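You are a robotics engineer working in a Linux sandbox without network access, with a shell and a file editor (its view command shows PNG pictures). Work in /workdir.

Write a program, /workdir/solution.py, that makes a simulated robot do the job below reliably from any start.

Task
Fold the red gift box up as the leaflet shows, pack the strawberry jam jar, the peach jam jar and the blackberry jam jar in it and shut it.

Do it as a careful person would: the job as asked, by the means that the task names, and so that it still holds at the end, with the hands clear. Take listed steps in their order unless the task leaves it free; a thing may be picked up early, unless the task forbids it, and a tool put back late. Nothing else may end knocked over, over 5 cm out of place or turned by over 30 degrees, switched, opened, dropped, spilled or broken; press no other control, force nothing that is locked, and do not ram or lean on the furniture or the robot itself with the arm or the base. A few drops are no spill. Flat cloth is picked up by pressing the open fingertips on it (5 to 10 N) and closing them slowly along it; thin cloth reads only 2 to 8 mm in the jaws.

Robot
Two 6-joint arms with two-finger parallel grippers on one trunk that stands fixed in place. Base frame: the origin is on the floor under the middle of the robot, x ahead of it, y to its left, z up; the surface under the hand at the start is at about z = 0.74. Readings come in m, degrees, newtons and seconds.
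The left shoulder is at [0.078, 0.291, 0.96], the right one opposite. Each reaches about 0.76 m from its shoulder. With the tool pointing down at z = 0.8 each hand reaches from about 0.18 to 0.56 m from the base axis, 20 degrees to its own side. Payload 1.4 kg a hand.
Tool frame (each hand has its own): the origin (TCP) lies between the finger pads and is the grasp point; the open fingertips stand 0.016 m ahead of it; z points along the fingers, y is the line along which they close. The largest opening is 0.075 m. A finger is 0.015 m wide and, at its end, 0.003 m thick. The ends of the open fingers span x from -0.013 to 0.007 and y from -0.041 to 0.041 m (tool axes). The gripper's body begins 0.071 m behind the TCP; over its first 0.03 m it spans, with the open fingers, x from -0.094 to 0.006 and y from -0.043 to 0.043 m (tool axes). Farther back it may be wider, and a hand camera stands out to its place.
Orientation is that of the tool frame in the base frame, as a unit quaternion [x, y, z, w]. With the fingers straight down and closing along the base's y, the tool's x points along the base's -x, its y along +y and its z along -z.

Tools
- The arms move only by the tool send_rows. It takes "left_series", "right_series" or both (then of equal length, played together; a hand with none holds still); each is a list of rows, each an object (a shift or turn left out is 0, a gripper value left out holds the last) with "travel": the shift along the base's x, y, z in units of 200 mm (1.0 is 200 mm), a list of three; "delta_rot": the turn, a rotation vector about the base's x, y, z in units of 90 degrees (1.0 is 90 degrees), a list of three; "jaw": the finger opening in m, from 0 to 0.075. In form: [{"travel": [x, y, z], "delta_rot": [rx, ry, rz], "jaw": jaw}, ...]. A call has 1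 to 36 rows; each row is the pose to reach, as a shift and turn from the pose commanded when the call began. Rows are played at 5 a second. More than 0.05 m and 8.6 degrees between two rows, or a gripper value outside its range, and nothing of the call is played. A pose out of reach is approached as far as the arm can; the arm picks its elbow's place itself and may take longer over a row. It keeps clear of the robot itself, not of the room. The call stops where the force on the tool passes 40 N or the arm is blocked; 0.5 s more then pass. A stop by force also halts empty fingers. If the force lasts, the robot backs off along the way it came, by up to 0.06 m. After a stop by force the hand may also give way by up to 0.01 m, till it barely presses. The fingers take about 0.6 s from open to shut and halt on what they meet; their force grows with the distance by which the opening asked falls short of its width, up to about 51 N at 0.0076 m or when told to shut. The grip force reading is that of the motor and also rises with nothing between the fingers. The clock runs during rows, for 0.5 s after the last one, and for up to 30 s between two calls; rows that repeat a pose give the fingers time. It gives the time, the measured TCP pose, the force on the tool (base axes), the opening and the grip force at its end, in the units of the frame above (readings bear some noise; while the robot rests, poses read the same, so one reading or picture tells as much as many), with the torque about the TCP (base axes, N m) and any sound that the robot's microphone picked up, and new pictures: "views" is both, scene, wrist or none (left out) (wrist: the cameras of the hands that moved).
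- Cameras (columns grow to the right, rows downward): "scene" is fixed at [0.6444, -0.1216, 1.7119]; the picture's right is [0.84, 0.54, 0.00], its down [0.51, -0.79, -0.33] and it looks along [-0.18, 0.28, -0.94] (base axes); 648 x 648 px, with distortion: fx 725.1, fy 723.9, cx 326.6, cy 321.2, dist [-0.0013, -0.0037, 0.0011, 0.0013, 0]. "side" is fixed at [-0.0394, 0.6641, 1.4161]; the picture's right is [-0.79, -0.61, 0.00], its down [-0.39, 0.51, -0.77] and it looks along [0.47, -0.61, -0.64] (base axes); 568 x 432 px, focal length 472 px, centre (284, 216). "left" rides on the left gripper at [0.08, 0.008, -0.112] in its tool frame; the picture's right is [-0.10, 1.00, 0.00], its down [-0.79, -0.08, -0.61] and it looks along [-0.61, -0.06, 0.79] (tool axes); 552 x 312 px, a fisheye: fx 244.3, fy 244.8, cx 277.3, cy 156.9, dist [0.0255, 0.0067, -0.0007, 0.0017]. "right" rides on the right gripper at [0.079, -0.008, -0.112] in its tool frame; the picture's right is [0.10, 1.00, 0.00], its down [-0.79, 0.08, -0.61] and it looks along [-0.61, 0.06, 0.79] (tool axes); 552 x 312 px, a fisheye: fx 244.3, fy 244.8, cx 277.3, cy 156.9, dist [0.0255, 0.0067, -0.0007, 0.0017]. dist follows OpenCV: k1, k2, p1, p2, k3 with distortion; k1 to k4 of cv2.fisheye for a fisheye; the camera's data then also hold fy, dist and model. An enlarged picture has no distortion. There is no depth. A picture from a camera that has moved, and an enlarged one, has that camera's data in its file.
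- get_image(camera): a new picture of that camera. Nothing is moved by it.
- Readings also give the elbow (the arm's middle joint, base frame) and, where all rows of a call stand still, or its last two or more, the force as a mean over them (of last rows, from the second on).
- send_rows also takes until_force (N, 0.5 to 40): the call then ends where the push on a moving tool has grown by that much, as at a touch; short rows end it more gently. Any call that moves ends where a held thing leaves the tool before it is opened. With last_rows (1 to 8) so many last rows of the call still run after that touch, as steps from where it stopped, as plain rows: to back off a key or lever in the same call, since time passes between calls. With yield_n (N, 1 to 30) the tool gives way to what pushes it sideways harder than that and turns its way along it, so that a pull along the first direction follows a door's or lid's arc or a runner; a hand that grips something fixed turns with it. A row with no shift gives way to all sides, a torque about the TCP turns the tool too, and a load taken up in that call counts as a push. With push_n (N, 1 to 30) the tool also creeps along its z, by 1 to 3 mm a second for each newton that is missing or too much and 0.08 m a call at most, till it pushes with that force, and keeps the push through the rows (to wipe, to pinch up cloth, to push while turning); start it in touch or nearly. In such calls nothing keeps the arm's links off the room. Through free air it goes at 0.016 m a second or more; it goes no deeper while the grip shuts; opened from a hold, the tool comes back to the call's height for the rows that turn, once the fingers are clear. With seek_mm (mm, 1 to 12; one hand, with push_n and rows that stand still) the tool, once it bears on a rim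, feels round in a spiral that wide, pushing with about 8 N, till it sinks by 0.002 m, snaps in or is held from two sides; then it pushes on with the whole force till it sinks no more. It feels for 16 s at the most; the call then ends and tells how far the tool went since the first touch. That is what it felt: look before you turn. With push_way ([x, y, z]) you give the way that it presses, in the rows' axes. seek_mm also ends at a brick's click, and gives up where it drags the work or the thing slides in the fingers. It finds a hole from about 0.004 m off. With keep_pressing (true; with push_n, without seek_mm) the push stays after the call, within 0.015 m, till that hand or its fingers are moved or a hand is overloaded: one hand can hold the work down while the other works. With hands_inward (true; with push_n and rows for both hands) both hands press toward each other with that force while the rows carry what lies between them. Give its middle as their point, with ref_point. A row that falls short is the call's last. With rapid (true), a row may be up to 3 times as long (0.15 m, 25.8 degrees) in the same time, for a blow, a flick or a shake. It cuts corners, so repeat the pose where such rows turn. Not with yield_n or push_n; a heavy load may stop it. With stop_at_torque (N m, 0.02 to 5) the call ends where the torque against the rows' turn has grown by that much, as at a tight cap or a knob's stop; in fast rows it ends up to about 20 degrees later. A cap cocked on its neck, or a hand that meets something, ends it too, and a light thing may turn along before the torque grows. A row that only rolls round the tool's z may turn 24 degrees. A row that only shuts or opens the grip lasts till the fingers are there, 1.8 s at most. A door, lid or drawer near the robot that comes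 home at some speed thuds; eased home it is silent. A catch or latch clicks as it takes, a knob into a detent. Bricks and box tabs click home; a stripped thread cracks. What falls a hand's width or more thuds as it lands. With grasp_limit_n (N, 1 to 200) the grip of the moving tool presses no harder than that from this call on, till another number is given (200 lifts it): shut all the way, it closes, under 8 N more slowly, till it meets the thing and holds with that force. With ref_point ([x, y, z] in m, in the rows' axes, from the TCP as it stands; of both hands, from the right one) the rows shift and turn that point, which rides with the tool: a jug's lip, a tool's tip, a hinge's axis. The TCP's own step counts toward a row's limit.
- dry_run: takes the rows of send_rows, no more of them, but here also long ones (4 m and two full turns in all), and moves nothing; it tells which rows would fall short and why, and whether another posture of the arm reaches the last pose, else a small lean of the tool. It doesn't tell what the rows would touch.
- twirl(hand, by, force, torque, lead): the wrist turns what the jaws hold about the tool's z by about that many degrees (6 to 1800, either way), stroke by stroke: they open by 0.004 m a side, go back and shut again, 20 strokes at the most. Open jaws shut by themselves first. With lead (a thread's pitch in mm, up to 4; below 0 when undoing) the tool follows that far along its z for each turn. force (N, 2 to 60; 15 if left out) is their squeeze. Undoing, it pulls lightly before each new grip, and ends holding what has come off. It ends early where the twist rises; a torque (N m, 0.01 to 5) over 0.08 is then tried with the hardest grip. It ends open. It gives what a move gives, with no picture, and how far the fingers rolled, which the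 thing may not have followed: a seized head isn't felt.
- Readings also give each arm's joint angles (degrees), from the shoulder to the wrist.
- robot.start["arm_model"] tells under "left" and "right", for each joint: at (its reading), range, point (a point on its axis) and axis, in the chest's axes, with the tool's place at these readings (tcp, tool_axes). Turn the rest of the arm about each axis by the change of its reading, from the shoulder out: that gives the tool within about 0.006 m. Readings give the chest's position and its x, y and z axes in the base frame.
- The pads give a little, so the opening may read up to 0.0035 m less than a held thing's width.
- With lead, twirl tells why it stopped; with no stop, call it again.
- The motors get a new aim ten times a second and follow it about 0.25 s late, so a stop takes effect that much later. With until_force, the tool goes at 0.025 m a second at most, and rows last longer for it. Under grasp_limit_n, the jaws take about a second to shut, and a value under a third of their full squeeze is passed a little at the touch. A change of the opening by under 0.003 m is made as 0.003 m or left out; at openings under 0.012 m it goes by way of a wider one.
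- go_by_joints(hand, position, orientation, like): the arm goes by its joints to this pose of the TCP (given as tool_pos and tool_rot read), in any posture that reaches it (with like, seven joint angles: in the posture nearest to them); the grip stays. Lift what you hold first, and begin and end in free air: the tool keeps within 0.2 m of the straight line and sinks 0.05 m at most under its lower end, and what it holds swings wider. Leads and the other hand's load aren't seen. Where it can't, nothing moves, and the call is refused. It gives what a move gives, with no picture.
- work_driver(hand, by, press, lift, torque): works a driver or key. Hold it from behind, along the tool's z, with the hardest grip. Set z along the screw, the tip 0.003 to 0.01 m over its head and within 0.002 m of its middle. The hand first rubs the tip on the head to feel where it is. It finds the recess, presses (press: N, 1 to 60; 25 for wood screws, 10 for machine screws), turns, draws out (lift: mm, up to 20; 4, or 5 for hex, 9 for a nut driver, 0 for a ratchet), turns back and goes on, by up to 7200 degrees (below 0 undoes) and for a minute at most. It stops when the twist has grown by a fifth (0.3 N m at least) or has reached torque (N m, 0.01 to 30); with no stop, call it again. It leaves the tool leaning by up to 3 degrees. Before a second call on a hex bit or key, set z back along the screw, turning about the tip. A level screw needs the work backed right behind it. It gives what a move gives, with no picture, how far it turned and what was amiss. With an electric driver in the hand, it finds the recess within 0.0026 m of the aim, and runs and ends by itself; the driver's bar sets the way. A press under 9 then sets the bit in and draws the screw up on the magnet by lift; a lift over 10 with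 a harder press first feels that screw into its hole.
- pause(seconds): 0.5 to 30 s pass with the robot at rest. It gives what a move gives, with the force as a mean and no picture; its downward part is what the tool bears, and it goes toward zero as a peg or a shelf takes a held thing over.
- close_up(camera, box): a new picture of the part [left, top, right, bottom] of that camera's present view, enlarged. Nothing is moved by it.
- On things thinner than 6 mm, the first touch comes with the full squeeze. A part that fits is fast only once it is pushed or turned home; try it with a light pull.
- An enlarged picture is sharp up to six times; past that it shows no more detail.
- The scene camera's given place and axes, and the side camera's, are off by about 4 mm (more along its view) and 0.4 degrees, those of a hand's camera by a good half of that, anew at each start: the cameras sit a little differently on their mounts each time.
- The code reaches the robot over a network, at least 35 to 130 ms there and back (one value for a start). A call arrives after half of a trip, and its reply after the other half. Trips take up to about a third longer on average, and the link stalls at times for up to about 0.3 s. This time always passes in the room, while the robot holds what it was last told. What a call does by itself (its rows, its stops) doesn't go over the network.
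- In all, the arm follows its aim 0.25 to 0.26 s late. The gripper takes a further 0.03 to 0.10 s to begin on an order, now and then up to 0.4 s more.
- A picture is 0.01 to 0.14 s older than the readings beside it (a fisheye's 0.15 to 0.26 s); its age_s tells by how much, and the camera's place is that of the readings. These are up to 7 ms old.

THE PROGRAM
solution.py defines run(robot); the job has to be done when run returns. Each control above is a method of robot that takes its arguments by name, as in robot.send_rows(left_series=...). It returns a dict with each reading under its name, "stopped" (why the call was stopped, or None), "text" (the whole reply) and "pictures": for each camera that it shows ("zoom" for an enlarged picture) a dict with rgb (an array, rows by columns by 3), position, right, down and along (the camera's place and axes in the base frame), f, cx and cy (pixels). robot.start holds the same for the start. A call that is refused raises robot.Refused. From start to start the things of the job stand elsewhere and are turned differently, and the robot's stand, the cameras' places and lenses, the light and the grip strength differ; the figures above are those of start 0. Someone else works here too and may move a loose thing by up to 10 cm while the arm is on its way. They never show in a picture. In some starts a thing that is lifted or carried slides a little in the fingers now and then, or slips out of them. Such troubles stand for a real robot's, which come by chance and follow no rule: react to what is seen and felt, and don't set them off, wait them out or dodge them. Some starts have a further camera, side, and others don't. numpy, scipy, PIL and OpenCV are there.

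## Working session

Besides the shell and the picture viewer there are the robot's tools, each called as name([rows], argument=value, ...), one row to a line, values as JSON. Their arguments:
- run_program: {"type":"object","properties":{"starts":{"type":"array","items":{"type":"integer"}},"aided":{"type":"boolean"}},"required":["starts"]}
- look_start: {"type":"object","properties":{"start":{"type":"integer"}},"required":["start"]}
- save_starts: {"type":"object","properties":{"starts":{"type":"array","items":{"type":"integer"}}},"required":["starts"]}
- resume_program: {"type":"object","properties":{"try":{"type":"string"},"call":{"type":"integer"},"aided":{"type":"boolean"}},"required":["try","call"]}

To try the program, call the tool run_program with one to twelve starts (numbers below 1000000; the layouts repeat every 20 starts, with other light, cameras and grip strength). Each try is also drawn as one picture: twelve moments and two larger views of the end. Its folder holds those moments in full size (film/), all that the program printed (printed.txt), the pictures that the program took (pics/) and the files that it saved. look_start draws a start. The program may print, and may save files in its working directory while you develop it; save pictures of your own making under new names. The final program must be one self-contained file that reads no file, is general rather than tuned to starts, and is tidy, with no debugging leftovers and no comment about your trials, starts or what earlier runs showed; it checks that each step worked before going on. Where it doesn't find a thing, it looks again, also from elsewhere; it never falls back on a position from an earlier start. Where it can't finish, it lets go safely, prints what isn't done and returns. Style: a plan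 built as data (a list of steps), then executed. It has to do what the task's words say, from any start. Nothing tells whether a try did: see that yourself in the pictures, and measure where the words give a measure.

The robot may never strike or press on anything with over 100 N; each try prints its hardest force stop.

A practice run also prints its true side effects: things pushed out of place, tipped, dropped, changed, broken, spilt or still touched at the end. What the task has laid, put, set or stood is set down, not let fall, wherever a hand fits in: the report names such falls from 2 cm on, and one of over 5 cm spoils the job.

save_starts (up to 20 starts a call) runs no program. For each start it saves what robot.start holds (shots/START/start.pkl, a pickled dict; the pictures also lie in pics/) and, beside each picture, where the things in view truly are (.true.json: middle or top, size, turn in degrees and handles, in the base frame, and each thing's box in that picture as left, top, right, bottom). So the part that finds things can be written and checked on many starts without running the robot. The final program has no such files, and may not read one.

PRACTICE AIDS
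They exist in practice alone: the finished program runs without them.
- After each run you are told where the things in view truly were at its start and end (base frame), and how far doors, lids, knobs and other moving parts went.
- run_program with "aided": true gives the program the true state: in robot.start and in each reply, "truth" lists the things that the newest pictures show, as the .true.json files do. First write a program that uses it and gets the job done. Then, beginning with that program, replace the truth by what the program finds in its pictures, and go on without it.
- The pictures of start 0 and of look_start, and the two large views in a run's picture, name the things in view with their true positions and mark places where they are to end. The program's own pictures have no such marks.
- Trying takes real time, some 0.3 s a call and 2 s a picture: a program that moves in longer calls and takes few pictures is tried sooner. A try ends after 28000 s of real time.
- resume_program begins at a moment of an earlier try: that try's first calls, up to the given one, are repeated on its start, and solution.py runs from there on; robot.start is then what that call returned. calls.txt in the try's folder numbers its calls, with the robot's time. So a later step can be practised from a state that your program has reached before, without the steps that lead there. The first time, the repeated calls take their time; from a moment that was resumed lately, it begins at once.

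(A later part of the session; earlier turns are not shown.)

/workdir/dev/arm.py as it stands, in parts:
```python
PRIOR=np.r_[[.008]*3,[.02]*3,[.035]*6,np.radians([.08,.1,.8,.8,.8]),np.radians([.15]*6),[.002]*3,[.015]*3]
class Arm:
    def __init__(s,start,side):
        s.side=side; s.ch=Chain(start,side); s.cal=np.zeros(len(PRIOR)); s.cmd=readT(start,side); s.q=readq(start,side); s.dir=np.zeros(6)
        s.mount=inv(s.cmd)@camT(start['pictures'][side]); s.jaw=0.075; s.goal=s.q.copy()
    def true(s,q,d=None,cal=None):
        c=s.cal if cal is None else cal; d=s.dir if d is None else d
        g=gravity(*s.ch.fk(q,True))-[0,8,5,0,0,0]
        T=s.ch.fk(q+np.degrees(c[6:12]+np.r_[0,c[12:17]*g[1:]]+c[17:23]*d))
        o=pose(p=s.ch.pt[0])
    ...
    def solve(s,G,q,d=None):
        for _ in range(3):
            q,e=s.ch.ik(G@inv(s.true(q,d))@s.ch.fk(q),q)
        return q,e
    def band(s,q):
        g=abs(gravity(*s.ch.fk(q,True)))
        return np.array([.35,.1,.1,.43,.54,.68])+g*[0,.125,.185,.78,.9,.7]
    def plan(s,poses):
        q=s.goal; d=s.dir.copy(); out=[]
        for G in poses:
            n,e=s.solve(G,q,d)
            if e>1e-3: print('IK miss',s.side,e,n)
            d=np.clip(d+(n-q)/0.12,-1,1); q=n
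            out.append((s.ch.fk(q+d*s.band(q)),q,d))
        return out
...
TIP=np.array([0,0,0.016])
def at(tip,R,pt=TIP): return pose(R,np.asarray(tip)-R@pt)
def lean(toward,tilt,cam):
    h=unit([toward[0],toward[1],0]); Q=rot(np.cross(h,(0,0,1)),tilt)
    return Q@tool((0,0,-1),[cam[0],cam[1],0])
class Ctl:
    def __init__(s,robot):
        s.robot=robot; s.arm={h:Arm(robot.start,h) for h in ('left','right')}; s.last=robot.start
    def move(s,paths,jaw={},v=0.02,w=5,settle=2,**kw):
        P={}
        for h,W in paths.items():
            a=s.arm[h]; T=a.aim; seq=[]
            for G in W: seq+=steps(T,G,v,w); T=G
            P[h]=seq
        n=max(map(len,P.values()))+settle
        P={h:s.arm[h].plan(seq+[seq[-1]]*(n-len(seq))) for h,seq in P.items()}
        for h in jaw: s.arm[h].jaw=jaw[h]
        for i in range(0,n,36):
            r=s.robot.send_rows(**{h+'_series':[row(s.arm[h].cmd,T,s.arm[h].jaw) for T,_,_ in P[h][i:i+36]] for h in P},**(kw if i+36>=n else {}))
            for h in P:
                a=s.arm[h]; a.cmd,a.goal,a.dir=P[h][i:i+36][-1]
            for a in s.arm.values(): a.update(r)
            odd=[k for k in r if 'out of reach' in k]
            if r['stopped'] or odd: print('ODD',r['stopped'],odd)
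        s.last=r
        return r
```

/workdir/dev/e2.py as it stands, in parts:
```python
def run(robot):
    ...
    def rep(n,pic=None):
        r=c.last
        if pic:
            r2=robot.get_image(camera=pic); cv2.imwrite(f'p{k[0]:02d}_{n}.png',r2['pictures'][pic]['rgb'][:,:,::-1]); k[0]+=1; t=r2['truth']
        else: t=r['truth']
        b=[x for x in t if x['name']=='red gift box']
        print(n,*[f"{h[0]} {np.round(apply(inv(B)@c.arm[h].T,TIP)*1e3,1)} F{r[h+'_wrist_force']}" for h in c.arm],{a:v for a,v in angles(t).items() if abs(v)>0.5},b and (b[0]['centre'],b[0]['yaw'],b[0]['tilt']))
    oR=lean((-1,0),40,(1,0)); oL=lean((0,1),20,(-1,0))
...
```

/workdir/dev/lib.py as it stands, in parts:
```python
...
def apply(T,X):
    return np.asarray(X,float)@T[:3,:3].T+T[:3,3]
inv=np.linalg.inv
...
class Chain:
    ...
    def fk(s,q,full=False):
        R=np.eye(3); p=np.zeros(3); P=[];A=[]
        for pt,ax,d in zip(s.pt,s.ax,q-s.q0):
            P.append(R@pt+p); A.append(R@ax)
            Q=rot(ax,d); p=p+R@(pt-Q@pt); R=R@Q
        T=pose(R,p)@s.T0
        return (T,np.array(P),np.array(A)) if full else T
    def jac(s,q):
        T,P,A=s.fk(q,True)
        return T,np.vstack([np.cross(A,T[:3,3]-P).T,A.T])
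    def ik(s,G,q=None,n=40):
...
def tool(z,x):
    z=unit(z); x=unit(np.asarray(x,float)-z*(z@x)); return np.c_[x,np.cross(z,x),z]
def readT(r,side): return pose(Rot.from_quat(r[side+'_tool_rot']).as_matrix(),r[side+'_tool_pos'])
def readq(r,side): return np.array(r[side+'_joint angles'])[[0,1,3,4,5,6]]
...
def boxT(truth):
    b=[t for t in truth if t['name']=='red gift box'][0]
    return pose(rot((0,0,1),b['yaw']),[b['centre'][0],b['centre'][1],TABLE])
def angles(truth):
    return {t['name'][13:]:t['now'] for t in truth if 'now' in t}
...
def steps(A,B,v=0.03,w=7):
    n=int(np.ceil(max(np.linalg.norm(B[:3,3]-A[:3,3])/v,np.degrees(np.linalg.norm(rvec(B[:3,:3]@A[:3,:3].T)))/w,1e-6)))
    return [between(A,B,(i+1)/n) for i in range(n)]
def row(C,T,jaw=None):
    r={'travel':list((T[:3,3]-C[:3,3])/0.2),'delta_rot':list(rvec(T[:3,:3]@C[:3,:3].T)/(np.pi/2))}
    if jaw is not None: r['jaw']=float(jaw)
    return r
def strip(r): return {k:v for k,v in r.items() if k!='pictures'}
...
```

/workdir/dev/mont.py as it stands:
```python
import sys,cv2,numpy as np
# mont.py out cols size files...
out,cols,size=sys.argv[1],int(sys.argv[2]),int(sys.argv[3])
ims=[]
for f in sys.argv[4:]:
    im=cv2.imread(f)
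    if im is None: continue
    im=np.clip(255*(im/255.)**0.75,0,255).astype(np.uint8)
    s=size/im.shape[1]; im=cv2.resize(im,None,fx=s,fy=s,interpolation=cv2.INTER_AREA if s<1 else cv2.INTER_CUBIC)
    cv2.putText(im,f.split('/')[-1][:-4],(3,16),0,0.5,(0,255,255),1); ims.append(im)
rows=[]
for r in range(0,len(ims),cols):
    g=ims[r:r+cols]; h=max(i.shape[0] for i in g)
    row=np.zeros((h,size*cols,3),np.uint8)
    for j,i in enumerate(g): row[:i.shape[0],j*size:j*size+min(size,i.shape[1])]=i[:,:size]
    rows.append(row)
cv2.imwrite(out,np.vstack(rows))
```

```bash
cd /workdir; head -12 runs/005_start10/printed.txt; ls runs/005_start10/film; python3 dev/mont.py /tmp/a.png 2 650 runs/005_start10/p00*.png runs/005_start10/film/05*
```

```text
ODD None ['left hand out of reach, approached as far as the arm can']
above l [ -42.3 -122.9   94. ] F[1.4, -1.2, 1.9] r [72.7  9.8 72.2] F[0.9, 0.1, 1.9] {} ([0.349, 0.135, 0.741], -94.0, 0)
r10 l [ -40.6 -121.3   94.5] F[2.0, -1.0, 1.0] r [70.9 11.  61.7] F[0.1, 0.4, 1.9] {} ([0.349, 0.135, 0.741], -94.0, 0)
r5 l [ -40.7 -121.4   94.4] F[0.9, -1.3, 1.1] r [70.8 10.6 57. ] F[-0.3, -0.3, 1.3] {} ([0.349, 0.135, 0.741], -94.0, 0)
r0 l [ -40.7 -121.5   94.4] F[1.1, -0.1, 0.6] r [70.6 11.  51.7] F[-0.1, -0.7, 1.9] {} ([0.349, 0.135, 0.741], -94.0, 0)
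r-5 l [ -40.8 -121.6   94.3] F[1.1, -0.9, 1.4] r [70.7 10.7 45. ] F[-0.5, 0.1, 2.7] {} ([0.349, 0.135, 0.741], -94.0, 0)
r-10 l [ -40.8 -121.7   94.2] F[1.5, -1.0, 0.5] r [71.1 10.4 41.5] F[-0.6, -0.9, 2.5] {} ([0.349, 0.135, 0.741], -94.0, 0)
r-20 l [ -40.8 -121.8   94.2] F[1.7, -0.9, 0.6] r [70.  10.9 30.8] F[-0.5, -0.4, 1.8] {} ([0.349, 0.135, 0.741], -94.0, 0)
l10 l [ -39.  -120.2   85.6] F[0.9, 1.0, 2.1] r [69.8 10.9 30.8] F[0.2, -1.0, 2.8] {} ([0.349, 0.135, 0.741], -94.0, 0)
l5 l [ -39.5 -120.6   79.9] F[0.5, 0.0, 2.1] r [69.8 10.8 30.7] F[-0.7, 0.2, 1.0] {} ([0.349, 0.135, 0.741], -94.0, 0)
l2 l [ -39.5 -120.8   77. ] F[-0.3, 0.1, 2.4] r [69.9 10.7 30.5] F[-0.1, -0.6, 1.8] {} ([0.349, 0.135, 0.741], -94.0, 0)
l-1 l [ -39.2 -120.4   74.1] F[0.7, 0.1, 2.9] r [69.9 10.6 30.4] F[0.0, -0.8, 2.2] {} ([0.349, 0.135, 0.741], -94.0, 0)
00_0s.png
01_5s.png
02_11s.png
03_16s.png
04_22s.png
05_27s.png
06_27s.png
07_34s.png
08_39s.png
09_48s.png
10_48s.png
11_48s.png
```

View /tmp/a.png

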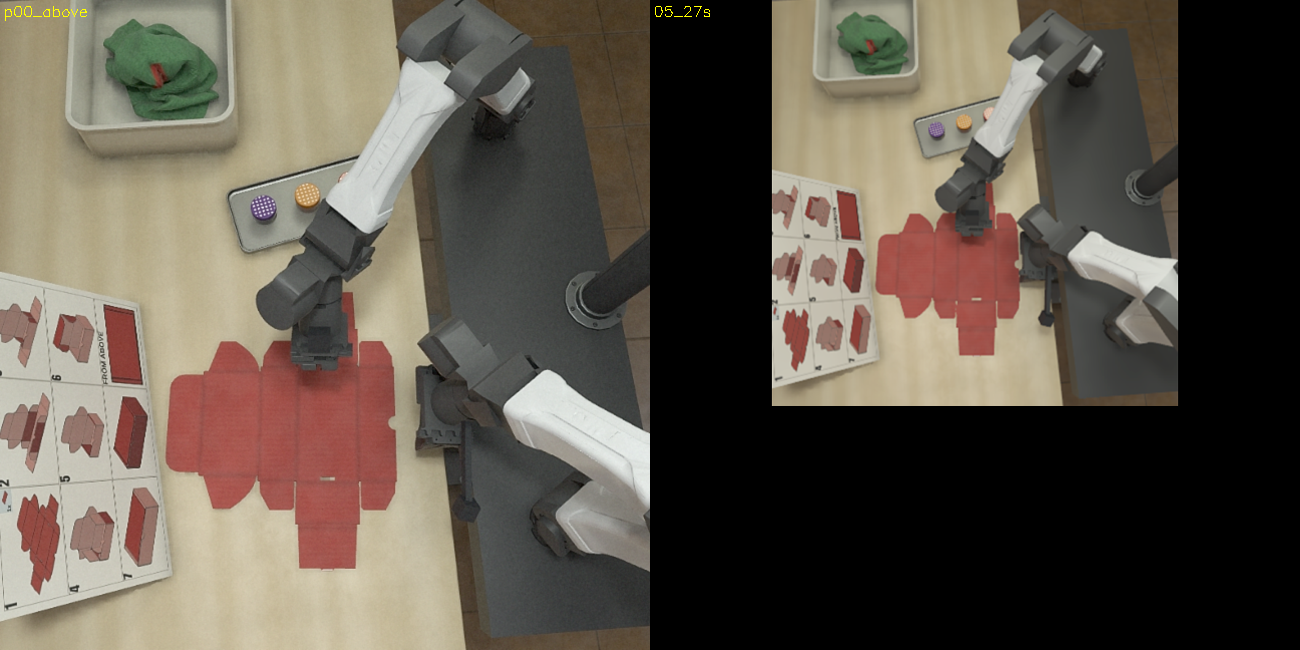

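```bash
cd /workdir; cat > dev/e3.py <<'E'
def run(robot):
    c=Ctl(robot); cal=pickle.load(open('/workdir/dev/cal10.pkl','rb'))
    for h in cal: c.arm[h].cal=cal[h]
    B=boxT(robot.start['truth']); RB=B[:3,:3]; L,R=c.arm['left'],c.arm['right']
    def P(x,y,z,o): return at(apply(B,np.array([x,y,z])/1000),RB@o)
    oR=lean((-1,0),40,(1,0)); oL=lean((0,1),20,(-1,0))
    def dry(paths):
        P={}
        for h,W in paths.items():
            a=c.arm[h]; T=a.aim; seq=[]
            for G in W: seq+=steps(T,G,.03,5); T=G
            P[h]=seq
        n=max(map(len,P.values()))
        P={h:c.arm[h].plan(seq+[seq[-1]]*(n-len(seq))) for h,seq in P.items()}
        r=robot.dry_run(**{h+'_series':[row(c.arm[h].cmd,T) for T,_,_ in P[h]] for h in P})
        print(n,r); print({h:P[h][-1][1] for h in P})
    dry({'left':[P(-40,-120,100,oL),P(-40,-120,20,oL)]})
    dry({'right':[P(70,10,100,oR),P(70,10,20,oR)],'left':[P(-40,-120,100,oL),P(-40,-120,20,oL)]})
    r=c.move({'right':[P(70,10,100,oR),P(70,10,20,oR)],'left':[P(-40,-120,100,oL),P(-40,-120,20,oL)]},jaw={'left':0,'right':0},v=0.03)
    print(r['text'])
E
cat dev/lib.py dev/arm.py dev/e3.py > solution.py
```

```text
(no output)
```

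run_program(starts=[10], aided=true)

```text
start 10: the program ran to its end; ended at 5 s after 3 calls; force stops 0; side effects: none; picture: runs/006_start10/film.png
truly, at the start (base frame, m): red gift box middle [0.349, 0.135, 0.741], turned -94.0 degrees; strawberry jam jar middle [0.284, -0.252, 0.761], turned -77.0 degrees; red gift box inside top [0.353, 0.135, 0.743], turned -94.0 degrees; peach jam jar middle [0.357, -0.235, 0.761], turned -77.0 degrees; blackberry jam jar middle [0.43, -0.218, 0.761], turned -77.0 degrees; tasting jar tray middle [0.357, -0.235, 0.746], turned -77.0 degrees; red gift box front wall middle [0.274, 0.14, 0.741], turned to 0.0 degrees (shut 90.0, open 0.0); red gift box right front ear middle [0.268, 0.033, 0.741], turned to -0.0 degrees (shut 90.0, open 0.0); red gift box right outer wall middle [0.341, 0.015, 0.741], turned to -0.0 degrees (shut 90.0, open 0.0); red gift box right inner wall middle [0.336, -0.049, 0.741], turned to -0.0 degrees (shut 90.0, open 0.0); red gift box back wall middle [0.425, 0.13, 0.741], turned to -0.0 degrees (shut 90.0, open 0.0); red gift box right wall top middle [0.338, -0.017, 0.741], turned to -0.0 degrees (shut 90.0, open 0.0); red gift box right back ear middle [0.415, 0.022, 0.741], turned to 0.0 degrees (shut 90.0, open 0.0); red gift box left front ear middle [0.283, 0.247, 0.741], turned to -0.0 degrees (shut 90.0, open 0.0); red gift box left outer wall middle [0.358, 0.255, 0.741], turned to -0.0 degrees (shut 90.0, open 0.0); red gift box left back ear middle [0.43, 0.237, 0.741], turned to 0.0 degrees (shut 90.0, open 0.0)
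truly, at the end (base frame, m): red gift box middle [0.349, 0.135, 0.741], turned -94.0 degrees; strawberry jam jar middle [0.284, -0.252, 0.761], turned -77.0 degrees; red gift box inside top [0.353, 0.135, 0.743], turned -94.0 degrees; peach jam jar middle [0.357, -0.235, 0.761], turned -77.0 degrees; blackberry jam jar middle [0.43, -0.218, 0.761], turned -77.0 degrees; red gift box right outer wall middle [0.341, 0.015, 0.741], turned to -0.0 degrees (shut 90.0, open 0.0); red gift box right wall top middle [0.338, -0.017, 0.741], turned to -0.0 degrees (shut 90.0, open 0.0); red gift box right back ear middle [0.415, 0.022, 0.741], turned to 0.0 degrees (shut 90.0, open 0.0); red gift box right front ear middle [0.268, 0.033, 0.741], turned to -0.0 degrees (shut 90.0, open 0.0); red gift box front wall middle [0.274, 0.14, 0.741], turned to 0.0 degrees (shut 90.0, open 0.0); red gift box right inner wall middle [0.336, -0.049, 0.741], turned to -0.0 degrees (shut 90.0, open 0.0); red gift box back wall middle [0.425, 0.13, 0.741], turned to -0.0 degrees (shut 90.0, open 0.0); red gift box left front ear middle [0.283, 0.247, 0.741], turned to -0.0 degrees (shut 90.0, open 0.0); red gift box right lid wing middle [0.491, 0.024, 0.741], turned to 0.0 degrees (shut 90.0, open 0.0); red gift box lid middle [0.498, 0.124, 0.741], turned to -0.0 degrees (shut 90.0, open 0.0); red gift box left outer wall middle [0.358, 0.255, 0.741], turned to -0.0 degrees (shut 90.0, open 0.0)
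truly, parts that move: red gift box front wall turns from 90 (shut) to 0 (open) degrees: 0 at the start, 0 to 0 on the way, 0 at the end; red gift box right front ear turns from 90 (shut) to 0 (open) degrees: -0 at the start, -0 to -0 on the way, -0 at the end; red gift box right outer wall turns from 90 (shut) to 0 (open) degrees: -0 at the start, -0 to -0 on the way, -0 at the end; red gift box right inner wall turns from 90 (shut) to 0 (open) degrees: -0 at the start, -0 to -0 on the way, -0 at the end; red gift box back wall turns from 90 (shut) to 0 (open) degrees: -0 at the start, -0 to -0 on the way, -0 at the end; red gift box right wall top turns from 90 (shut) to 0 (open) degrees: -0 at the start, -0 to -0 on the way, -0 at the end; red gift box right back ear turns from 90 (shut) to 0 (open) degrees: 0 at the start, 0 to 0 on the way, 0 at the end; red gift box left front ear turns from 90 (shut) to 0 (open) degrees: -0 at the start, -0 to -0 on the way, -0 at the end
, 'shut_open': [90.0, 0.0]}, {'name': 'red gift box back wall', 'centre': [0.425, 0.13, 0.741], 'moves': 'turns', 'axis': [-0.07, -1.0, 0.0], 'pivot': [0.396, 0.132, 0.741], 'now': -0.0, 'shut_open': [90.0, 0.0]}, {'name': 'red gift box right wall top', 'centre': [0.338, -0.017, 0.741], 'moves': 'turns', 'axis': [-1.0, 0.07, 0.0], 'pivot': [0.339, -0.014, 0.741], 'now': -0.0, 'shut_open': [90.0, 0.0]}, {'name': 'red gift box right back ear', 'centre': [0.415, 0.022, 0.741], 'handles': [[0.411, 0.008, 0.741]], 'moves': 'turns', 'axis': [-1.0, 0.07, 0.0], 'pivot': [0.419, 0.042, 0.741], 'now': 0.0, 'shut_open': [90.0, 0.0]}, {'name': 'red gift box left front ear', 'centre': [0.283, 0.247, 0.741], 'handles': [[0.288, 0.261, 0.741]], 'moves': 'turns', 'axis': [1.0, -0.07, 0.0], 'pivot': [0.279, 0.227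, 0.741], 'now': -0.0, 'shut_open': [90.0, 0.0]}, {'name': 'red gift box left outer wall', 'centre': [0.358, 0.255, 0.741], 'moves': 'turns', 'axis': [1.0, -0.07, 0.0], 'pivot': [0.355, 0.225, 0.741], 'now': -0.0, 'shut_open': [90.0, 0.0]}, {'name': 'red gift box left back ear', 'centre': [0.43, 0.237, 0.741], 'handles': [[0.428, 0.252, 0.741]], 'moves': 'turns', 'axis': [1.0, -0.07, 0.0], 'pivot': [0.431, 0.217, 0.741], 'now': 0.0, 'shut_open': [90.0, 0.0]}], 'pictures': {}}
{'right': array([ 45.3877,  37.1469, 111.233 ,  -2.9071,  65.1768, -31.1309]), 'left': array([ 52.4532,   6.7311, 156.878 ,   5.6282, 102.8898, -40.7353])}
ODD None ['left hand out of reach, approached as far as the arm can']
clock: 5.1
left_tool_pos: [0.2246, 0.1934, 0.8472]
left_tool_rot: [0.709, 0.691, 0.101, 0.101]
left_wrist_force: [1.2, -1.0, 2.2]
left_torque: [-0.02, 0.08, 0.02]
left_finger_gap: 0.0
left_grasp_force: 38.5
left_joint angles: [52.2, -11.7, 0.0, 148.9, 32.4, 102.9, -40.4]
left_elbow: [0.0389, 0.3271, 1.218]
left hand out of reach, approached as far as the arm can: row 20 (row 20: the arm would meet the robot's body; short by 0.022 m and 1.0 degrees)
right_tool_pos: [0.3477, 0.0583, 0.8303]
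right_tool_rot: [-0.625, 0.7, 0.236, 0.253]
right_wrist_force: [0.7, 0.1, 1.9]
right_torque: [-0.08, 0.03, -0.09]
right_finger_gap: 0.0
right_grasp_force: 36.2
right_joint angles: [45.2, 29.7, 0.0, 108.3, 8.6, 65.6, -30.8]
right_elbow: [0.1663, -0.193, 1.189]
left joints allow a turn about the tool's z of: [80.0, -180.0]
right joints allow a turn about the tool's z of: [150.0, -80.0]
chest position: [-0.0001, -0.0001, 0.96]
chest axes: [[1.0, 0.0, 0.0], [0.0, 1.0, 0.0], [0.0, 0.0, 1.0]]
```

```bash
cd /workdir; sed -i 's/oL=lean((0,1),20,(-1,0))/oL=lean((0,1),12,(-1,0.5))/; s/ F{r\[h+._wrist_force.\]}"/ F{r[h+"_wrist_force"]}"/' dev/e2.py; python3 - <<'E'
s=open('/workdir/dev/e2.py').read()
i=s.index("        print(n,*["); j=s.index("    oR=lean")
s=s[:i]+"""        print(n,*[h[0]+str(np.round(apply(inv(B)@c.arm[h].T,TIP)*1e3,1))+str(r[h+'_wrist_force']) for h in c.moved],{a:v for a,v in angles(t).items() if abs(v)>0.5},b and (b[0]['centre'],b[0]['yaw'],b[0]['tilt']))\n"""+s[j:]
open('/workdir/dev/e2.py','w').write(s)
s=open('/workdir/dev/arm.py').read()
s=s.replace("        s.last=r\n","        s.last=r; s.moved=list(paths)\n").replace("print('ODD',r['stopped'],odd)","print('ODD',r['stopped'],[r[k] for k in odd])")
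open('/workdir/dev/arm.py','w').write(s)
E
cat dev/lib.py dev/arm.py dev/e2.py > solution.py
```

```text
(no output)
```

run_program(starts=[10], aided=true)

```text
start 10: the program ran to its end; ended at 49 s after 38 calls; force stops 0; side effects: gift is still touched; picture: runs/007_start10/film.png
truly, at the start (base frame, m): red gift box middle [0.349, 0.135, 0.741], turned -94.0 degrees; strawberry jam jar middle [0.284, -0.252, 0.761], turned -77.0 degrees; red gift box inside top [0.353, 0.135, 0.743], turned -94.0 degrees; peach jam jar middle [0.357, -0.235, 0.761], turned -77.0 degrees; blackberry jam jar middle [0.43, -0.218, 0.761], turned -77.0 degrees; tasting jar tray middle [0.357, -0.235, 0.746], turned -77.0 degrees; red gift box front wall middle [0.274, 0.14, 0.741], turned to 0.0 degrees (shut 90.0, open 0.0); red gift box right front ear middle [0.268, 0.033, 0.741], turned to -0.0 degrees (shut 90.0, open 0.0); red gift box right outer wall middle [0.341, 0.015, 0.741], turned to -0.0 degrees (shut 90.0, open 0.0); red gift box right inner wall middle [0.336, -0.049, 0.741], turned to -0.0 degrees (shut 90.0, open 0.0); red gift box back wall middle [0.425, 0.13, 0.741], turned to -0.0 degrees (shut 90.0, open 0.0); red gift box right wall top middle [0.338, -0.017, 0.741], turned to -0.0 degrees (shut 90.0, open 0.0); red gift box right back ear middle [0.415, 0.022, 0.741], turned to 0.0 degrees (shut 90.0, open 0.0); red gift box left front ear middle [0.283, 0.247, 0.741], turned to -0.0 degrees (shut 90.0, open 0.0); red gift box left outer wall middle [0.358, 0.255, 0.741], turned to -0.0 degrees (shut 90.0, open 0.0); red gift box left back ear middle [0.43, 0.237, 0.741], turned to 0.0 degrees (shut 90.0, open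 0.0)
truly, at the end (base frame, m): red gift box middle [0.358, 0.154, 0.741], turned -93.0 degrees; strawberry jam jar middle [0.284, -0.252, 0.761], turned -77.0 degrees; red gift box inside top [0.362, 0.154, 0.743], turned -93.0 degrees; peach jam jar middle [0.357, -0.235, 0.761], turned -77.0 degrees; blackberry jam jar middle [0.43, -0.218, 0.761], turned -77.0 degrees; red gift box right outer wall middle [0.351, 0.034, 0.742], turned to 0.0 degrees (shut 90.0, open 0.0); red gift box right back ear middle [0.426, 0.042, 0.742], turned to 0.0 degrees (shut 90.0, open 0.0); red gift box right wall top middle [0.349, 0.002, 0.742], turned to -0.0 degrees (shut 90.0, open 0.0); red gift box right front ear middle [0.278, 0.051, 0.742], turned to 0.0 degrees (shut 90.0, open 0.0); red gift box right inner wall middle [0.347, -0.03, 0.742], turned to -0.0 degrees (shut 90.0, open 0.0); red gift box back wall middle [0.434, 0.15, 0.741], turned to 0.0 degrees (shut 90.0, open 0.0); red gift box front wall middle [0.283, 0.158, 0.742], turned to 0.1 degrees (shut 90.0, open 0.0); red gift box right lid wing middle [0.501, 0.045, 0.742], turned to 0.0 degrees (shut 90.0, open 0.0); red gift box lid middle [0.507, 0.145, 0.742], turned to -0.0 degrees (shut 90.0, open 0.0); red gift box left front ear middle [0.29, 0.266, 0.742], turned to -0.0 degrees (shut 90.0, open 0.0); red gift box left back ear middle [0.438, 0.257, 0.742], turned to 0.0 degrees (shut 90.0, open 0.0)
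truly, parts that move: red gift box front wall turns from 90 (shut) to 0 (open) degrees: 0 at the start, 0 to 0.1 on the way, 0.1 at the end; red gift box right front ear turns from 90 (shut) to 0 (open) degrees: -0 at the start, -0 to -0 on the way, 0 at the end; red gift box right outer wall turns from 90 (shut) to 0 (open) degrees: -0 at the start, -0 to -0 on the way, 0 at the end; red gift box right inner wall turns from 90 (shut) to 0 (open) degrees: -0 at the start, -0 to -0 on the way, -0 at the end; red gift box back wall turns from 90 (shut) to 0 (open) degrees: -0 at the start, -0 to -0 on the way, 0 at the end; red gift box right wall top turns from 90 (shut) to 0 (open) degrees: -0 at the start, -0 to -0 on the way, -0 at the end; red gift box right back ear turns from 90 (shut) to 0 (open) degrees: 0 at the start, 0 to 0 on the way, 0 at the end; red gift box left front ear turns from 90 (shut) to 0 (open) degrees: -0 at the start, -0 to -0 on the way, -0 at the end
ODD None ["row 25 (row 25: the arm would meet the robot's body; short by 0.022 m and 1.0 degrees)"]
above r[72.8  9.  16.5][0.4, 0.2, 2.2] l[ -41.9 -123.6   93.6][2.0, -1.7, 1.3] {} ([0.349, 0.135, 0.741], -94.0, 0)
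r10 r[72.9  9.6  7.3][0.1, 0.4, 1.8] {} ([0.349, 0.135, 0.741], -94.0, 0)
r5 r[71.6  9.7  5.9][0.5, -1.5, 4.5] {} ([0.35, 0.135, 0.741], -94.0, 0)
r0 r[69.4 10.7  5.4][-1.7, -3.3, 7.0] {} ([0.351, 0.138, 0.741], -94.0, 0)
r-5 r[65.6 12.4  5.2][-2.4, -4.0, 8.6] {} ([0.352, 0.141, 0.741], -94.0, 0)
r-10 r[63.4 13.4  4.9][-2.8, -5.0, 10.2] {} ([0.353, 0.143, 0.741], -94.0, 0)
r-20 r[54.5 17.7  4. ][-3.8, -6.4, 12.6] {} ([0.357, 0.152, 0.741], -93.0, 0)
l10 l[ -38.3 -120.7   85.9][0.2, 0.4, 1.7] {} ([0.357, 0.152, 0.741], -93.0, 0)
l5 l[ -38.1 -120.6   80.6][-0.1, -0.7, 1.4] {} ([0.357, 0.152, 0.741], -93.0, 0)
l2 l[ -38.4 -120.7   77.1][0.7, 0.5, 2.2] {} ([0.357, 0.152, 0.741], -93.0, 0)
l-1 l[ -38.1 -120.4   74.2][0.4, 0.0, 2.8] {} ([0.357, 0.152, 0.741], -93.0, 0)
l-4 l[ -38.7 -120.8   71.9][-0.2, 0.0, 3.2] {} ([0.357, 0.152, 0.741], -93.0, 0)
down l[ -38.7 -120.8   71.9][-0.2, 0.0, 3.2] {} ([0.357, 0.152, 0.741], -93.0, 0)
y-112 l[ -43.2 -116.7   65.8][-3.3, 1.8, -0.2] {} ([0.357, 0.153, 0.741], -93.0, 0)
y-108 l[ -43.1 -113.7   66.2][-2.8, 0.8, 0.5] {} ([0.357, 0.153, 0.741], -93.0, 0)
y-104 l[ -43.2 -109.7   67. ][-3.6, 1.3, -0.3] {} ([0.358, 0.153, 0.741], -93.0, 0)
y-100 l[ -43.6 -105.5   66.3][-2.9, 2.0, 0.6] {} ([0.358, 0.153, 0.741], -93.0, 0)
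y-96 l[ -44.2 -102.8   66.2][-3.8, 1.2, 0.5] {} ([0.358, 0.153, 0.741], -93.0, 0)
edge l[ -44.2 -102.8   66.2][-3.8, 1.2, 0.5] {} ([0.358, 0.153, 0.741], -93.0, 0)
up2 l[-38.6 -96.5  73.6][-1.1, -1.5, -2.1] {} ([0.358, 0.153, 0.741], -93.0, 0)
up8 l[-39.6 -96.8  78.9][-0.3, -0.8, -2.7] {} ([0.358, 0.153, 0.741], -93.0, 0)
up14 l[-38.6 -94.4  85.8][-1.2, -0.3, -3.0] {} ([0.358, 0.153, 0.741], -93.0, 0)
up22 l[-38.1 -89.   93.5][-0.9, -0.4, -2.9] {} ([0.358, 0.153, 0.741], -93.0, 0)
up30 l[-36.7 -72.7 106.3][-2.6, 1.0, -1.3] {} ([0.358, 0.153, 0.741], -93.0, 0)
up35 l[-39.5 -61.6 105.7][-3.6, 1.2, -0.7] {} ([0.358, 0.153, 0.741], -93.0, 0)
up38 l[-38.8 -51.2 109.1][-2.2, 0.8, -1.0] {} ([0.358, 0.153, 0.741], -93.0, 0)
back l[ -38.8 -120.1  116. ][3.0, -0.9, 0.0] {} ([0.358, 0.154, 0.741], -93.0, 0)
wait l[ -38.8 -120.1  116. ][3.0, -0.9, 0.0] {} ([0.358, 0.154, 0.741], -93.0, 0)
```

```bash
cd /workdir; d=$(ls -d runs/*|tail -1); cut -c1-200 $d/printed.txt|head -14; python3 dev/mont.py /tmp/a.png 3 500 $d/p0[1-9]*.png
```

```text
ODD None ["row 25 (row 25: the arm would meet the robot's body; short by 0.022 m and 1.0 degrees)"]
above r[72.8  9.  16.5][0.4, 0.2, 2.2] l[ -41.9 -123.6   93.6][2.0, -1.7, 1.3] {} ([0.349, 0.135, 0.741], -94.0, 0)
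r10 r[72.9  9.6  7.3][0.1, 0.4, 1.8] {} ([0.349, 0.135, 0.741], -94.0, 0)
r5 r[71.6  9.7  5.9][0.5, -1.5, 4.5] {} ([0.35, 0.135, 0.741], -94.0, 0)
r0 r[69.4 10.7  5.4][-1.7, -3.3, 7.0] {} ([0.351, 0.138, 0.741], -94.0, 0)
r-5 r[65.6 12.4  5.2][-2.4, -4.0, 8.6] {} ([0.352, 0.141, 0.741], -94.0, 0)
r-10 r[63.4 13.4  4.9][-2.8, -5.0, 10.2] {} ([0.353, 0.143, 0.741], -94.0, 0)
r-20 r[54.5 17.7  4. ][-3.8, -6.4, 12.6] {} ([0.357, 0.152, 0.741], -93.0, 0)
l10 l[ -38.3 -120.7   85.9][0.2, 0.4, 1.7] {} ([0.357, 0.152, 0.741], -93.0, 0)
l5 l[ -38.1 -120.6   80.6][-0.1, -0.7, 1.4] {} ([0.357, 0.152, 0.741], -93.0, 0)
l2 l[ -38.4 -120.7   77.1][0.7, 0.5, 2.2] {} ([0.357, 0.152, 0.741], -93.0, 0)
l-1 l[ -38.1 -120.4   74.2][0.4, 0.0, 2.8] {} ([0.357, 0.152, 0.741], -93.0, 0)
l-4 l[ -38.7 -120.8   71.9][-0.2, 0.0, 3.2] {} ([0.357, 0.152, 0.741], -93.0, 0)
down l[ -38.7 -120.8   71.9][-0.2, 0.0, 3.2] {} ([0.357, 0.152, 0.741], -93.0, 0)
```

```bash
cd /workdir; cat > dev/e3.py <<'E'
def run(robot):
    c=Ctl(robot); L,R=c.arm['left'],c.arm['right']
    out=[]
    def dry(h,W,v=0.03):
        a=c.arm[h]; seq=[W[0]]
        for G in W[1:]: seq+=steps(seq[-1],G,v,5)
        r=robot.dry_run(**{h+'_series':[row(a.cmd,T) for T in seq[:36]]})
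        return r['text'],seq
    D=lambda cam:tool((0,0,-1),cam)
    import re
    for cam in [(-1,0,0),(0,1,0),(0,-1,0)]:
      for y in (0.0,0.15,0.3):
        for z in (0.745,0.80,0.86):
            t,seq=dry('left',[at((0.34,y,z),D(cam)),at((0.10,y,z),D(cam))],0.007)
            m=re.search(r'row (\d+)',t)
            print(cam,y,z,m and (np.round(seq[int(m.group(1))-1][0,3],3),L.ch.ik(seq[int(m.group(1))-1])[0].round()),t[:(600 if z==0.745 and y==0 else 130)].replace('\n','|'))
E
cat dev/lib.py dev/arm.py dev/e3.py > solution.py
```

```text
(no output)
```

run_program(starts=[10])

```text
start 10: the program ran to its end; ended at 3 s after 27 calls; force stops 0; side effects: none; picture: runs/008_start10/film.png
truly, at the start (base frame, m): red gift box middle [0.349, 0.135, 0.741], turned -94.0 degrees; strawberry jam jar middle [0.284, -0.252, 0.761], turned -77.0 degrees; red gift box inside top [0.353, 0.135, 0.743], turned -94.0 degrees; peach jam jar middle [0.357, -0.235, 0.761], turned -77.0 degrees; blackberry jam jar middle [0.43, -0.218, 0.761], turned -77.0 degrees; tasting jar tray middle [0.357, -0.235, 0.746], turned -77.0 degrees; red gift box front wall middle [0.274, 0.14, 0.741], turned to 0.0 degrees (shut 90.0, open 0.0); red gift box right front ear middle [0.268, 0.033, 0.741], turned to -0.0 degrees (shut 90.0, open 0.0); red gift box right outer wall middle [0.341, 0.015, 0.741], turned to -0.0 degrees (shut 90.0, open 0.0); red gift box right inner wall middle [0.336, -0.049, 0.741], turned to -0.0 degrees (shut 90.0, open 0.0); red gift box back wall middle [0.425, 0.13, 0.741], turned to -0.0 degrees (shut 90.0, open 0.0); red gift box right wall top middle [0.338, -0.017, 0.741], turned to -0.0 degrees (shut 90.0, open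 0.0); red gift box right back ear middle [0.415, 0.022, 0.741], turned to 0.0 degrees (shut 90.0, open 0.0); red gift box left front ear middle [0.283, 0.247, 0.741], turned to -0.0 degrees (shut 90.0, open 0.0); red gift box left outer wall middle [0.358, 0.255, 0.741], turned to -0.0 degrees (shut 90.0, open 0.0); red gift box left back ear middle [0.43, 0.237, 0.741], turned to 0.0 degrees (shut 90.0, open 0.0)
truly, at the end (base frame, m): red gift box middle [0.349, 0.135, 0.741], turned -94.0 degrees; strawberry jam jar middle [0.284, -0.252, 0.761], turned -77.0 degrees; red gift box inside top [0.353, 0.135, 0.743], turned -94.0 degrees; peach jam jar middle [0.357, -0.235, 0.761], turned -77.0 degrees; blackberry jam jar middle [0.43, -0.218, 0.761], turned -77.0 degrees; tasting jar tray middle [0.357, -0.235, 0.746], turned -77.0 degrees; red gift box front wall middle [0.274, 0.14, 0.741], turned to 0.0 degrees (shut 90.0, open 0.0); red gift box right front ear middle [0.268, 0.033, 0.741], turned to -0.0 degrees (shut 90.0, open 0.0); red gift box right outer wall middle [0.341, 0.015, 0.741], turned to -0.0 degrees (shut 90.0, open 0.0); red gift box right inner wall middle [0.336, -0.049, 0.741], turned to -0.0 degrees (shut 90.0, open 0.0); red gift box back wall middle [0.425, 0.13, 0.741], turned to -0.0 degrees (shut 90.0, open 0.0); red gift box right wall top middle [0.338, -0.017, 0.741], turned to -0.0 degrees (shut 90.0, open 0.0); red gift box right back ear middle [0.415, 0.022, 0.741], turned to 0.0 degrees (shut 90.0, open 0.0); red gift box left front ear middle [0.283, 0.247, 0.741], turned to -0.0 degrees (shut 90.0, open 0.0); red gift box left outer wall middle [0.358, 0.255, 0.741], turned to -0.0 degrees (shut 90.0, open 0.0); red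 gift box left back ear middle [0.43, 0.237, 0.741], turned to 0.0 degrees (shut 90.0, open 0.0)
truly, parts that move: red gift box front wall turns from 90 (shut) to 0 (open) degrees: 0 at the start, 0 to 0 on the way, 0 at the end; red gift box right front ear turns from 90 (shut) to 0 (open) degrees: -0 at the start, -0 to -0 on the way, -0 at the end; red gift box right outer wall turns from 90 (shut) to 0 (open) degrees: -0 at the start, -0 to -0 on the way, -0 at the end; red gift box right inner wall turns from 90 (shut) to 0 (open) degrees: -0 at the start, -0 to -0 on the way, -0 at the end; red gift box back wall turns from 90 (shut) to 0 (open) degrees: -0 at the start, -0 to -0 on the way, -0 at the end; red gift box right wall top turns from 90 (shut) to 0 (open) degrees: -0 at the start, -0 to -0 on the way, -0 at the end; red gift box right back ear turns from 90 (shut) to 0 (open) degrees: 0 at the start, 0 to 0 on the way, 0 at the end; red gift box left front ear turns from 90 (shut) to 0 (open) degrees: -0 at the start, -0 to -0 on the way, -0 at the end
[ 16., -11., 155.,  36.,  90., -74.])) left hand would fall short: row 19, 20, 21, 22, 23, 24, 25, 26, 27, 28, 29, 30, 31, 32, 33, 34, 35, 36 (row 19: the arm would meet
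(0, 1, 0) 0.3 0.86 (np.float64(0.182), array([ 20., -30., 150.,  60.,  90., -70.])) left hand would fall short: row 24, 25, 26, 27, 28, 29, 30, 31, 32, 33, 34, 35, 36 (row 24: the arm would meet the robot's body; s
(0, -1, 0) 0.0 0.745 (np.float64(0.34), array([ 42.,  39., 105.,  36.,  90., 118.])) left hand would fall short: row 1, 2, 3, 4, 5, 6, 7, 8, 9, 10, 11, 12, 13, 14, 15, 16, 17, 18, 19, 20, 21, 22, 23, 24, 25, 26, 27, 28, 29, 30, 31, 32, 33, 34, 35, 36 (row 1: joint 6 at its end (1 is at the shoulder); short by 0.033 m and 12.0 degrees; no clear posture reaches the last pose from here)
(0, -1, 0) 0.0 0.8 (np.float64(0.34), array([ 42.,  32., 102.,  46.,  90., 118.])) left hand would fall short: row 1, 2, 3, 4, 5, 6, 7, 8, 9, 10, 11, 12, 13, 14, 15, 16, 17, 18, 19, 20, 21, 22, 23, 24, 25, 26, 27,
(0, -1, 0) 0.0 0.86 (np.float64(0.34), array([ 42.,  27.,  95.,  58.,  90., 118.])) left hand would fall short: row 1, 2, 3, 4, 5, 6, 7, 8, 9, 10, 11, 12, 13, 14, 15, 16, 17, 18, 19, 20, 21, 22, 23, 24, 25, 26, 27,
(0, -1, 0) 0.15 0.745 (np.float64(0.251), array([ 29.,  14., 148.,  18.,  90., 118.])) left hand would fall short: row 14, 15, 16, 17, 18, 19, 20, 21, 22, 23, 24, 25, 26, 27, 28, 29, 30, 31, 32, 33, 34, 35, 36 (row 14
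(0, -1, 0) 0.15 0.8 (np.float64(0.251), array([ 29.,   2., 143.,  35.,  90., 118.])) left hand would fall short: row 14, 15, 16, 17, 18, 19, 20, 21, 22, 23, 24, 25, 26, 27, 28, 29, 30, 31, 32, 33, 34, 35, 36 (row 14
(0, -1, 0) 0.15 0.86 (np.float64(0.251), array([ 29.,  -7., 135.,  51.,  90., 118.])) left hand would fall short: row 14, 15, 16, 17, 18, 19, 20, 21, 22, 23, 24, 25, 26, 27, 28, 29, 30, 31, 32, 33, 34, 35, 36 (row 14
(0, -1, 0) 0.3 0.745 (np.float64(0.223), array([-15.,   6., 159.,  15.,  90.,  75.])) left hand would fall short: row 18, 19, 20, 21, 22, 23, 24, 25, 26, 27, 28, 29, 30, 31, 32, 33, 34, 35, 36 (row 18: the arm would 
(0, -1, 0) 0.3 0.8 (np.float64(0.217), array([-16., -11., 155.,  36.,  90.,  74.])) left hand would fall short: row 19, 20, 21, 22, 23, 24, 25, 26, 27, 28, 29, 30, 31, 32, 33, 34, 35, 36 (row 19: the arm would meet
(0, -1, 0) 0.3 0.86 (np.float64(0.182), array([-20., -30., 150.,  60.,  90.,  70.])) left hand would fall short: row 24, 25, 26, 27, 28, 29, 30, 31, 32, 33, 34, 35, 36 (row 24: the arm would meet the robot's body; s
```

```bash
cd /workdir; d=$(ls -d runs/*|tail -1); cut -c1-700 $d/printed.txt|head -12
```

```text
(-1, 0, 0) 0.0 0.745 (np.float64(0.162), array([ 64.,  32., 118.,  30.,  90.,  64.])) left hand would fall short: row 27, 28, 29, 30, 31, 32, 33, 34, 35, 36 (row 27: the arm would meet the robot's body; short by 0.01 m and 0.0 degrees; no clear posture reaches the last pose from here)
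(-1, 0, 0) 0.0 0.8 (np.float64(0.162), array([ 64.,  24., 115.,  41.,  90.,  64.])) left hand would fall short: row 27, 28, 29, 30, 31, 32, 33, 34, 35, 36 (row 27: the arm would meet the robot's body; short by 0.01
(-1, 0, 0) 0.0 0.86 None every row is in reach
(-1, 0, 0) 0.15 0.745 (np.float64(0.162), array([ 46.,  13., 150.,  17.,  90.,  46.])) left hand would fall short: row 27, 28, 29, 30, 31, 32, 33, 34, 35, 36 (row 27: the arm would meet the robot's body; short by 0.01
(-1, 0, 0) 0.15 0.8 (np.float64(0.162), array([ 46.,   0., 145.,  35.,  90.,  46.])) left hand would fall short: row 27, 28, 29, 30, 31, 32, 33, 34, 35, 36 (row 27: the arm would meet the robot's body; short by 0.00
(-1, 0, 0) 0.15 0.86 None every row is in reach
(-1, 0, 0) 0.3 0.745 (np.float64(0.196), array([ -0.,   8., 156.,  15.,  90.,  -0.])) left hand would fall short: row 22, 23, 24, 25, 26, 27, 28, 29, 30, 31, 32, 33, 34, 35, 36 (row 22: the arm would meet the robot's
(-1, 0, 0) 0.3 0.8 (np.float64(0.223), array([ -0.,  -0., 146.,  35.,  90.,  -0.])) left hand would fall short: row 18, 19, 20, 21, 22, 23, 24, 25, 26, 27, 28, 29, 30, 31, 32, 33, 34, 35, 36 (row 18: the arm would 
(-1, 0, 0) 0.3 0.86 (np.float64(0.217), array([ -0., -11., 139.,  52.,  90.,  -0.])) left hand would fall short: row 19, 20, 21, 22, 23, 24, 25, 26, 27, 28, 29, 30, 31, 32, 33, 34, 35, 36 (row 19: the arm would meet
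(0, 1, 0) 0.0 0.745 (np.float64(0.223), array([ 65.,  39., 104.,  36.,  90., -25.])) left hand would fall short: row 18, 19, 20, 21, 22, 23, 24, 25, 26, 27, 28, 29, 30, 31, 32, 33, 34, 35, 36 (row 18: the arm would meet the robot's body; short by 0.003 m and 0.0 degrees; no clear posture reaches the last pose from here)
(0, 1, 0) 0.0 0.8 (np.float64(0.217), array([ 66.,  32., 102.,  46.,  90., -24.])) left hand would fall short: row 19, 20, 21, 22, 23, 24, 25, 26, 27, 28, 29, 30, 31, 32, 33, 34, 35, 36 (row 19: the arm would meet
(0, 1, 0) 0.0 0.86 None every row is in reach
```

```bash
cd /workdir; cat > /tmp/an4.py <<'E'
import sys; sys.path.insert(0,'/workdir/dev')
from lib import *
start,log=pickle.load(open('/workdir/runs/004_start10/log.pkl','rb'))
np.set_printoptions(precision=2,suppress=True,linewidth=200)
h='left'; ch=Chain(start,h); D=[]
for c in [l for l in log if l[0]==h and l[1] in('pause','step')]:
    q=ch.ik(readT(c[3],h),readq(c[3],h))[0]; qc=ch.ik(c[2],q)[0]
    T,J=ch.jac(q); D.append((np.radians(qc-q),J,np.r_[c[3][h+'_wrist_force'],c[3][h+'_torque']]))
for name,lam,w in [('6d',0,1),('damp',.02,1),('damp',.05,1),('damp',.1,1)]+[('w',0.05,w) for w in (0.01,0.03,0.1,0.3)]+[('w',0.02,w) for w in (0.01,0.03,0.1,0.3)]:
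    A=[];b=[]
    for d,J,F in D:
        S=np.diag([1,1,1,w,w,w]); Jw=S@J
        M=-S@np.linalg.solve(Jw@Jw.T+lam**2*np.eye(6),Jw)
        W=np.array([1,1,1,20,20,20]); A.append(W[:,None]*M*d); b.append(W*F)
    A=np.vstack(A);b=np.concatenate(b); k=np.linalg.lstsq(A,b,rcond=None)[0]
    print(name,lam,w,k,(A@k-b).reshape(-1,6).std(0))
print(b.reshape(-1,6).std(0))
E
python3 /tmp/an4.py
```

```text
6d 0 1 [-1.32  1.31  1.42  1.57  2.94  2.71] [2.13 1.7  0.98 0.69 0.7  0.5 ]
damp 0.02 1 [-1.32  1.31  1.48  1.58  2.95  2.75] [2.13 1.7  0.98 0.69 0.7  0.5 ]
damp 0.05 1 [-1.27  1.3   1.81  1.6   3.02  2.91] [2.13 1.7  0.98 0.69 0.7  0.49]
damp 0.1 1 [-0.94  1.1   3.34  1.57  3.2   3.37] [2.11 1.69 0.98 0.69 0.73 0.48]
w 0.05 0.01 [ 34.82  18.74 107.99  18.04  20.61  72.56] [1.05 0.9  0.78 0.72 0.7  0.48]
w 0.05 0.03 [18.25 17.37 50.73  0.73 13.46 16.35] [1.26 1.11 0.79 0.87 1.11 0.52]
w 0.05 0.1 [0.01 3.58 4.87 2.09 4.49 4.33] [2.04 1.65 0.94 0.74 0.83 0.48]
w 0.05 0.3 [-1.17  1.51  2.07  1.7   3.19  3.07] [2.12 1.7  0.97 0.69 0.72 0.49]
w 0.02 0.01 [23.67 17.83 64.04  4.23 16.75 21.17] [1.14 1.02 0.78 0.82 1.02 0.51]
w 0.02 0.03 [1.22 5.93 7.19 2.03 5.44 5.25] [1.96 1.59 0.9  0.78 0.92 0.48]
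w 0.02 0.1 [-1.18  1.67  1.85  1.75  3.23  3.  ] [2.12 1.7  0.97 0.7  0.72 0.49]
w 0.02 0.3 [-1.31  1.35  1.52  1.6   2.98  2.77] [2.13 1.7  0.98 0.69 0.7  0.5 ]
[2.24 1.79 1.04 0.82 0.81 0.82]
```

```bash
cd /workdir; python3 - <<'E'
s=open('/workdir/dev/arm.py').read()
s=s.replace("""        for G in poses:
            n,e=s.solve(G,q,d)""","""        for G,F in poses:
            n,e=s.solve(G,q,d)""").replace("out.append((s.ch.fk(q+d*s.band(q)),q,d))","""T,J=s.ch.jac(q); tau=J.T@np.r_[F,np.cross(T[:3,:3]@TIP,F)]
            out.append((s.ch.fk(q+d*s.band(q)+np.degrees(tau/KP)),q,d,F))""")
s=s.replace("class Arm:","KP=np.array([80,80,80,10,10,10.])\nclass Arm:").replace("s.jaw=0.075;","s.jaw=0.075; s.F=np.zeros(3);")
s=s.replace("for G in W: seq+=steps(T,G,v,w); T=G","""F0=a.F
            for G in W:
                G,F=G if isinstance(G,tuple) else (G,np.zeros(3))
                S=steps(T,G,v,w); S+=[G]*(int(np.linalg.norm(F-F0)/2.5)-len(S))
                seq+=[(X,F0+(F-F0)*(i+1)/len(S)) for i,X in enumerate(S)]; T=G; F0=np.array(F,float)""")
s=s.replace("for T,_,_ in P[h][i:i+36]","for T,*_ in P[h][i:i+36]").replace("a.cmd,a.goal,a.dir=P","a.cmd,a.goal,a.dir,a.F=P")
open('/workdir/dev/arm.py','w').write(s)
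E
cat > dev/head.py <<'E'
def setup(robot):
    global c,B,RB,L,R,P,rep
    c=Ctl(robot); cal=pickle.load(open('/workdir/dev/cal10.pkl','rb'))
    for h in cal: c.arm[h].cal=cal[h]
    B=boxT(robot.start['truth']); RB=B[:3,:3]; L,R=c.arm['left'],c.arm['right']
    def P(x,y,z,o,F=None):
        T=at(apply(B,np.array([x,y,z])/1000),B[:3,:3]@o)
        return T if F is None else (T,B[:3,:3]@np.array(F,float))
    k=[0]
    def rep(n,pic=None):
        r=c.last
        if pic:
            r2=robot.get_image(camera=pic); cv2.imwrite(f'p{k[0]:02d}_{n}.png',r2['pictures'][pic]['rgb'][:,:,::-1]); k[0]+=1; t=r2['truth']
        else: t=r['truth']
        b=[x for x in t if x['name']=='red gift box']
        print(n,*[h[0]+str(np.round(apply(inv(B)@c.arm[h].T,TIP)*1e3,1))+str(r[h+'_wrist_force']) for h in c.moved],{''.join(w[0] for w in a.split()):v for a,v in angles(t).items() if abs(v)>0.5},b and (*np.round(apply(inv(B),b[0]['centre'])*1e3).tolist(),b[0]['yaw'],b[0]['tilt']))
E
cat > dev/e2.py <<'E'
def run(robot):
    setup(robot); log=[]
    oR=lean((-1,0),40,(1,0)); oL=lean((1,0),15,(0,1))
    c.move({'right':[P(40,0,100,oR),P(40,0,20,oR)]},jaw={'right':0},v=0.03)
    oL=lean((1,0),15,(0,-1))
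    c.move({'left':[P(-225,20,100,oL),P(-225,20,20,oL)]},jaw={'left':0},v=0.03)
    rep('above','scene')
    c.move({'right':[P(40,0,5.5,oR)]},v=0.005); rep('r')
    for f in (4,8,12):
        r=c.move({'right':[P(40,0,5.5,oR,(0,0,-f))]},v=0.005); rep(f'r{f}'); log.append(('right',R.cmd,strip(r)))
    c.move({'left':[P(-225,20,2,oL)]},v=0.004); rep('l')
    for F in [(0,0,-5),(0,0,-10),(0,0,-15),(4,0,-15),(-4,0,-15),(0,4,-15),(0,-4,-15),(0,0,-10),(0,0,-2)]:
        r=c.move({'left':[P(-225,20,1,oL,F)]},v=0.005); rep(f'l{F}'); log.append(('left',L.cmd,strip(r)))
    rep('down','left')
    for x in (-220,-216,-213):
        c.move({'left':[P(x,20,1,oL,(1,0,-1.5))]},v=0.002); rep(f'x{x}')
    c.move({'left':[P(-213,20,1,oL,(3,0,-1))]},v=0.002)
    rep('edge','left')
    for x,z in ((-213,4),(-213,8),(-212,14),(-208,22),(-195,30),(-180,35),(-165,38)):
        c.move({'left':[P(x,20,z,oL,(2 if z<20 else 0,0,0))]},v=0.003); rep(f'up{z}','left')
    c.move({'left':[P(-230,20,60,oL)]},v=0.01); rep('back','left')
    robot.pause(seconds=5); rep('wait','scene')
    pickle.dump(log,open('log.pkl','wb'))
E
cat dev/lib.py dev/arm.py dev/head.py dev/e2.py > solution.py
```

```text
(no output)
```

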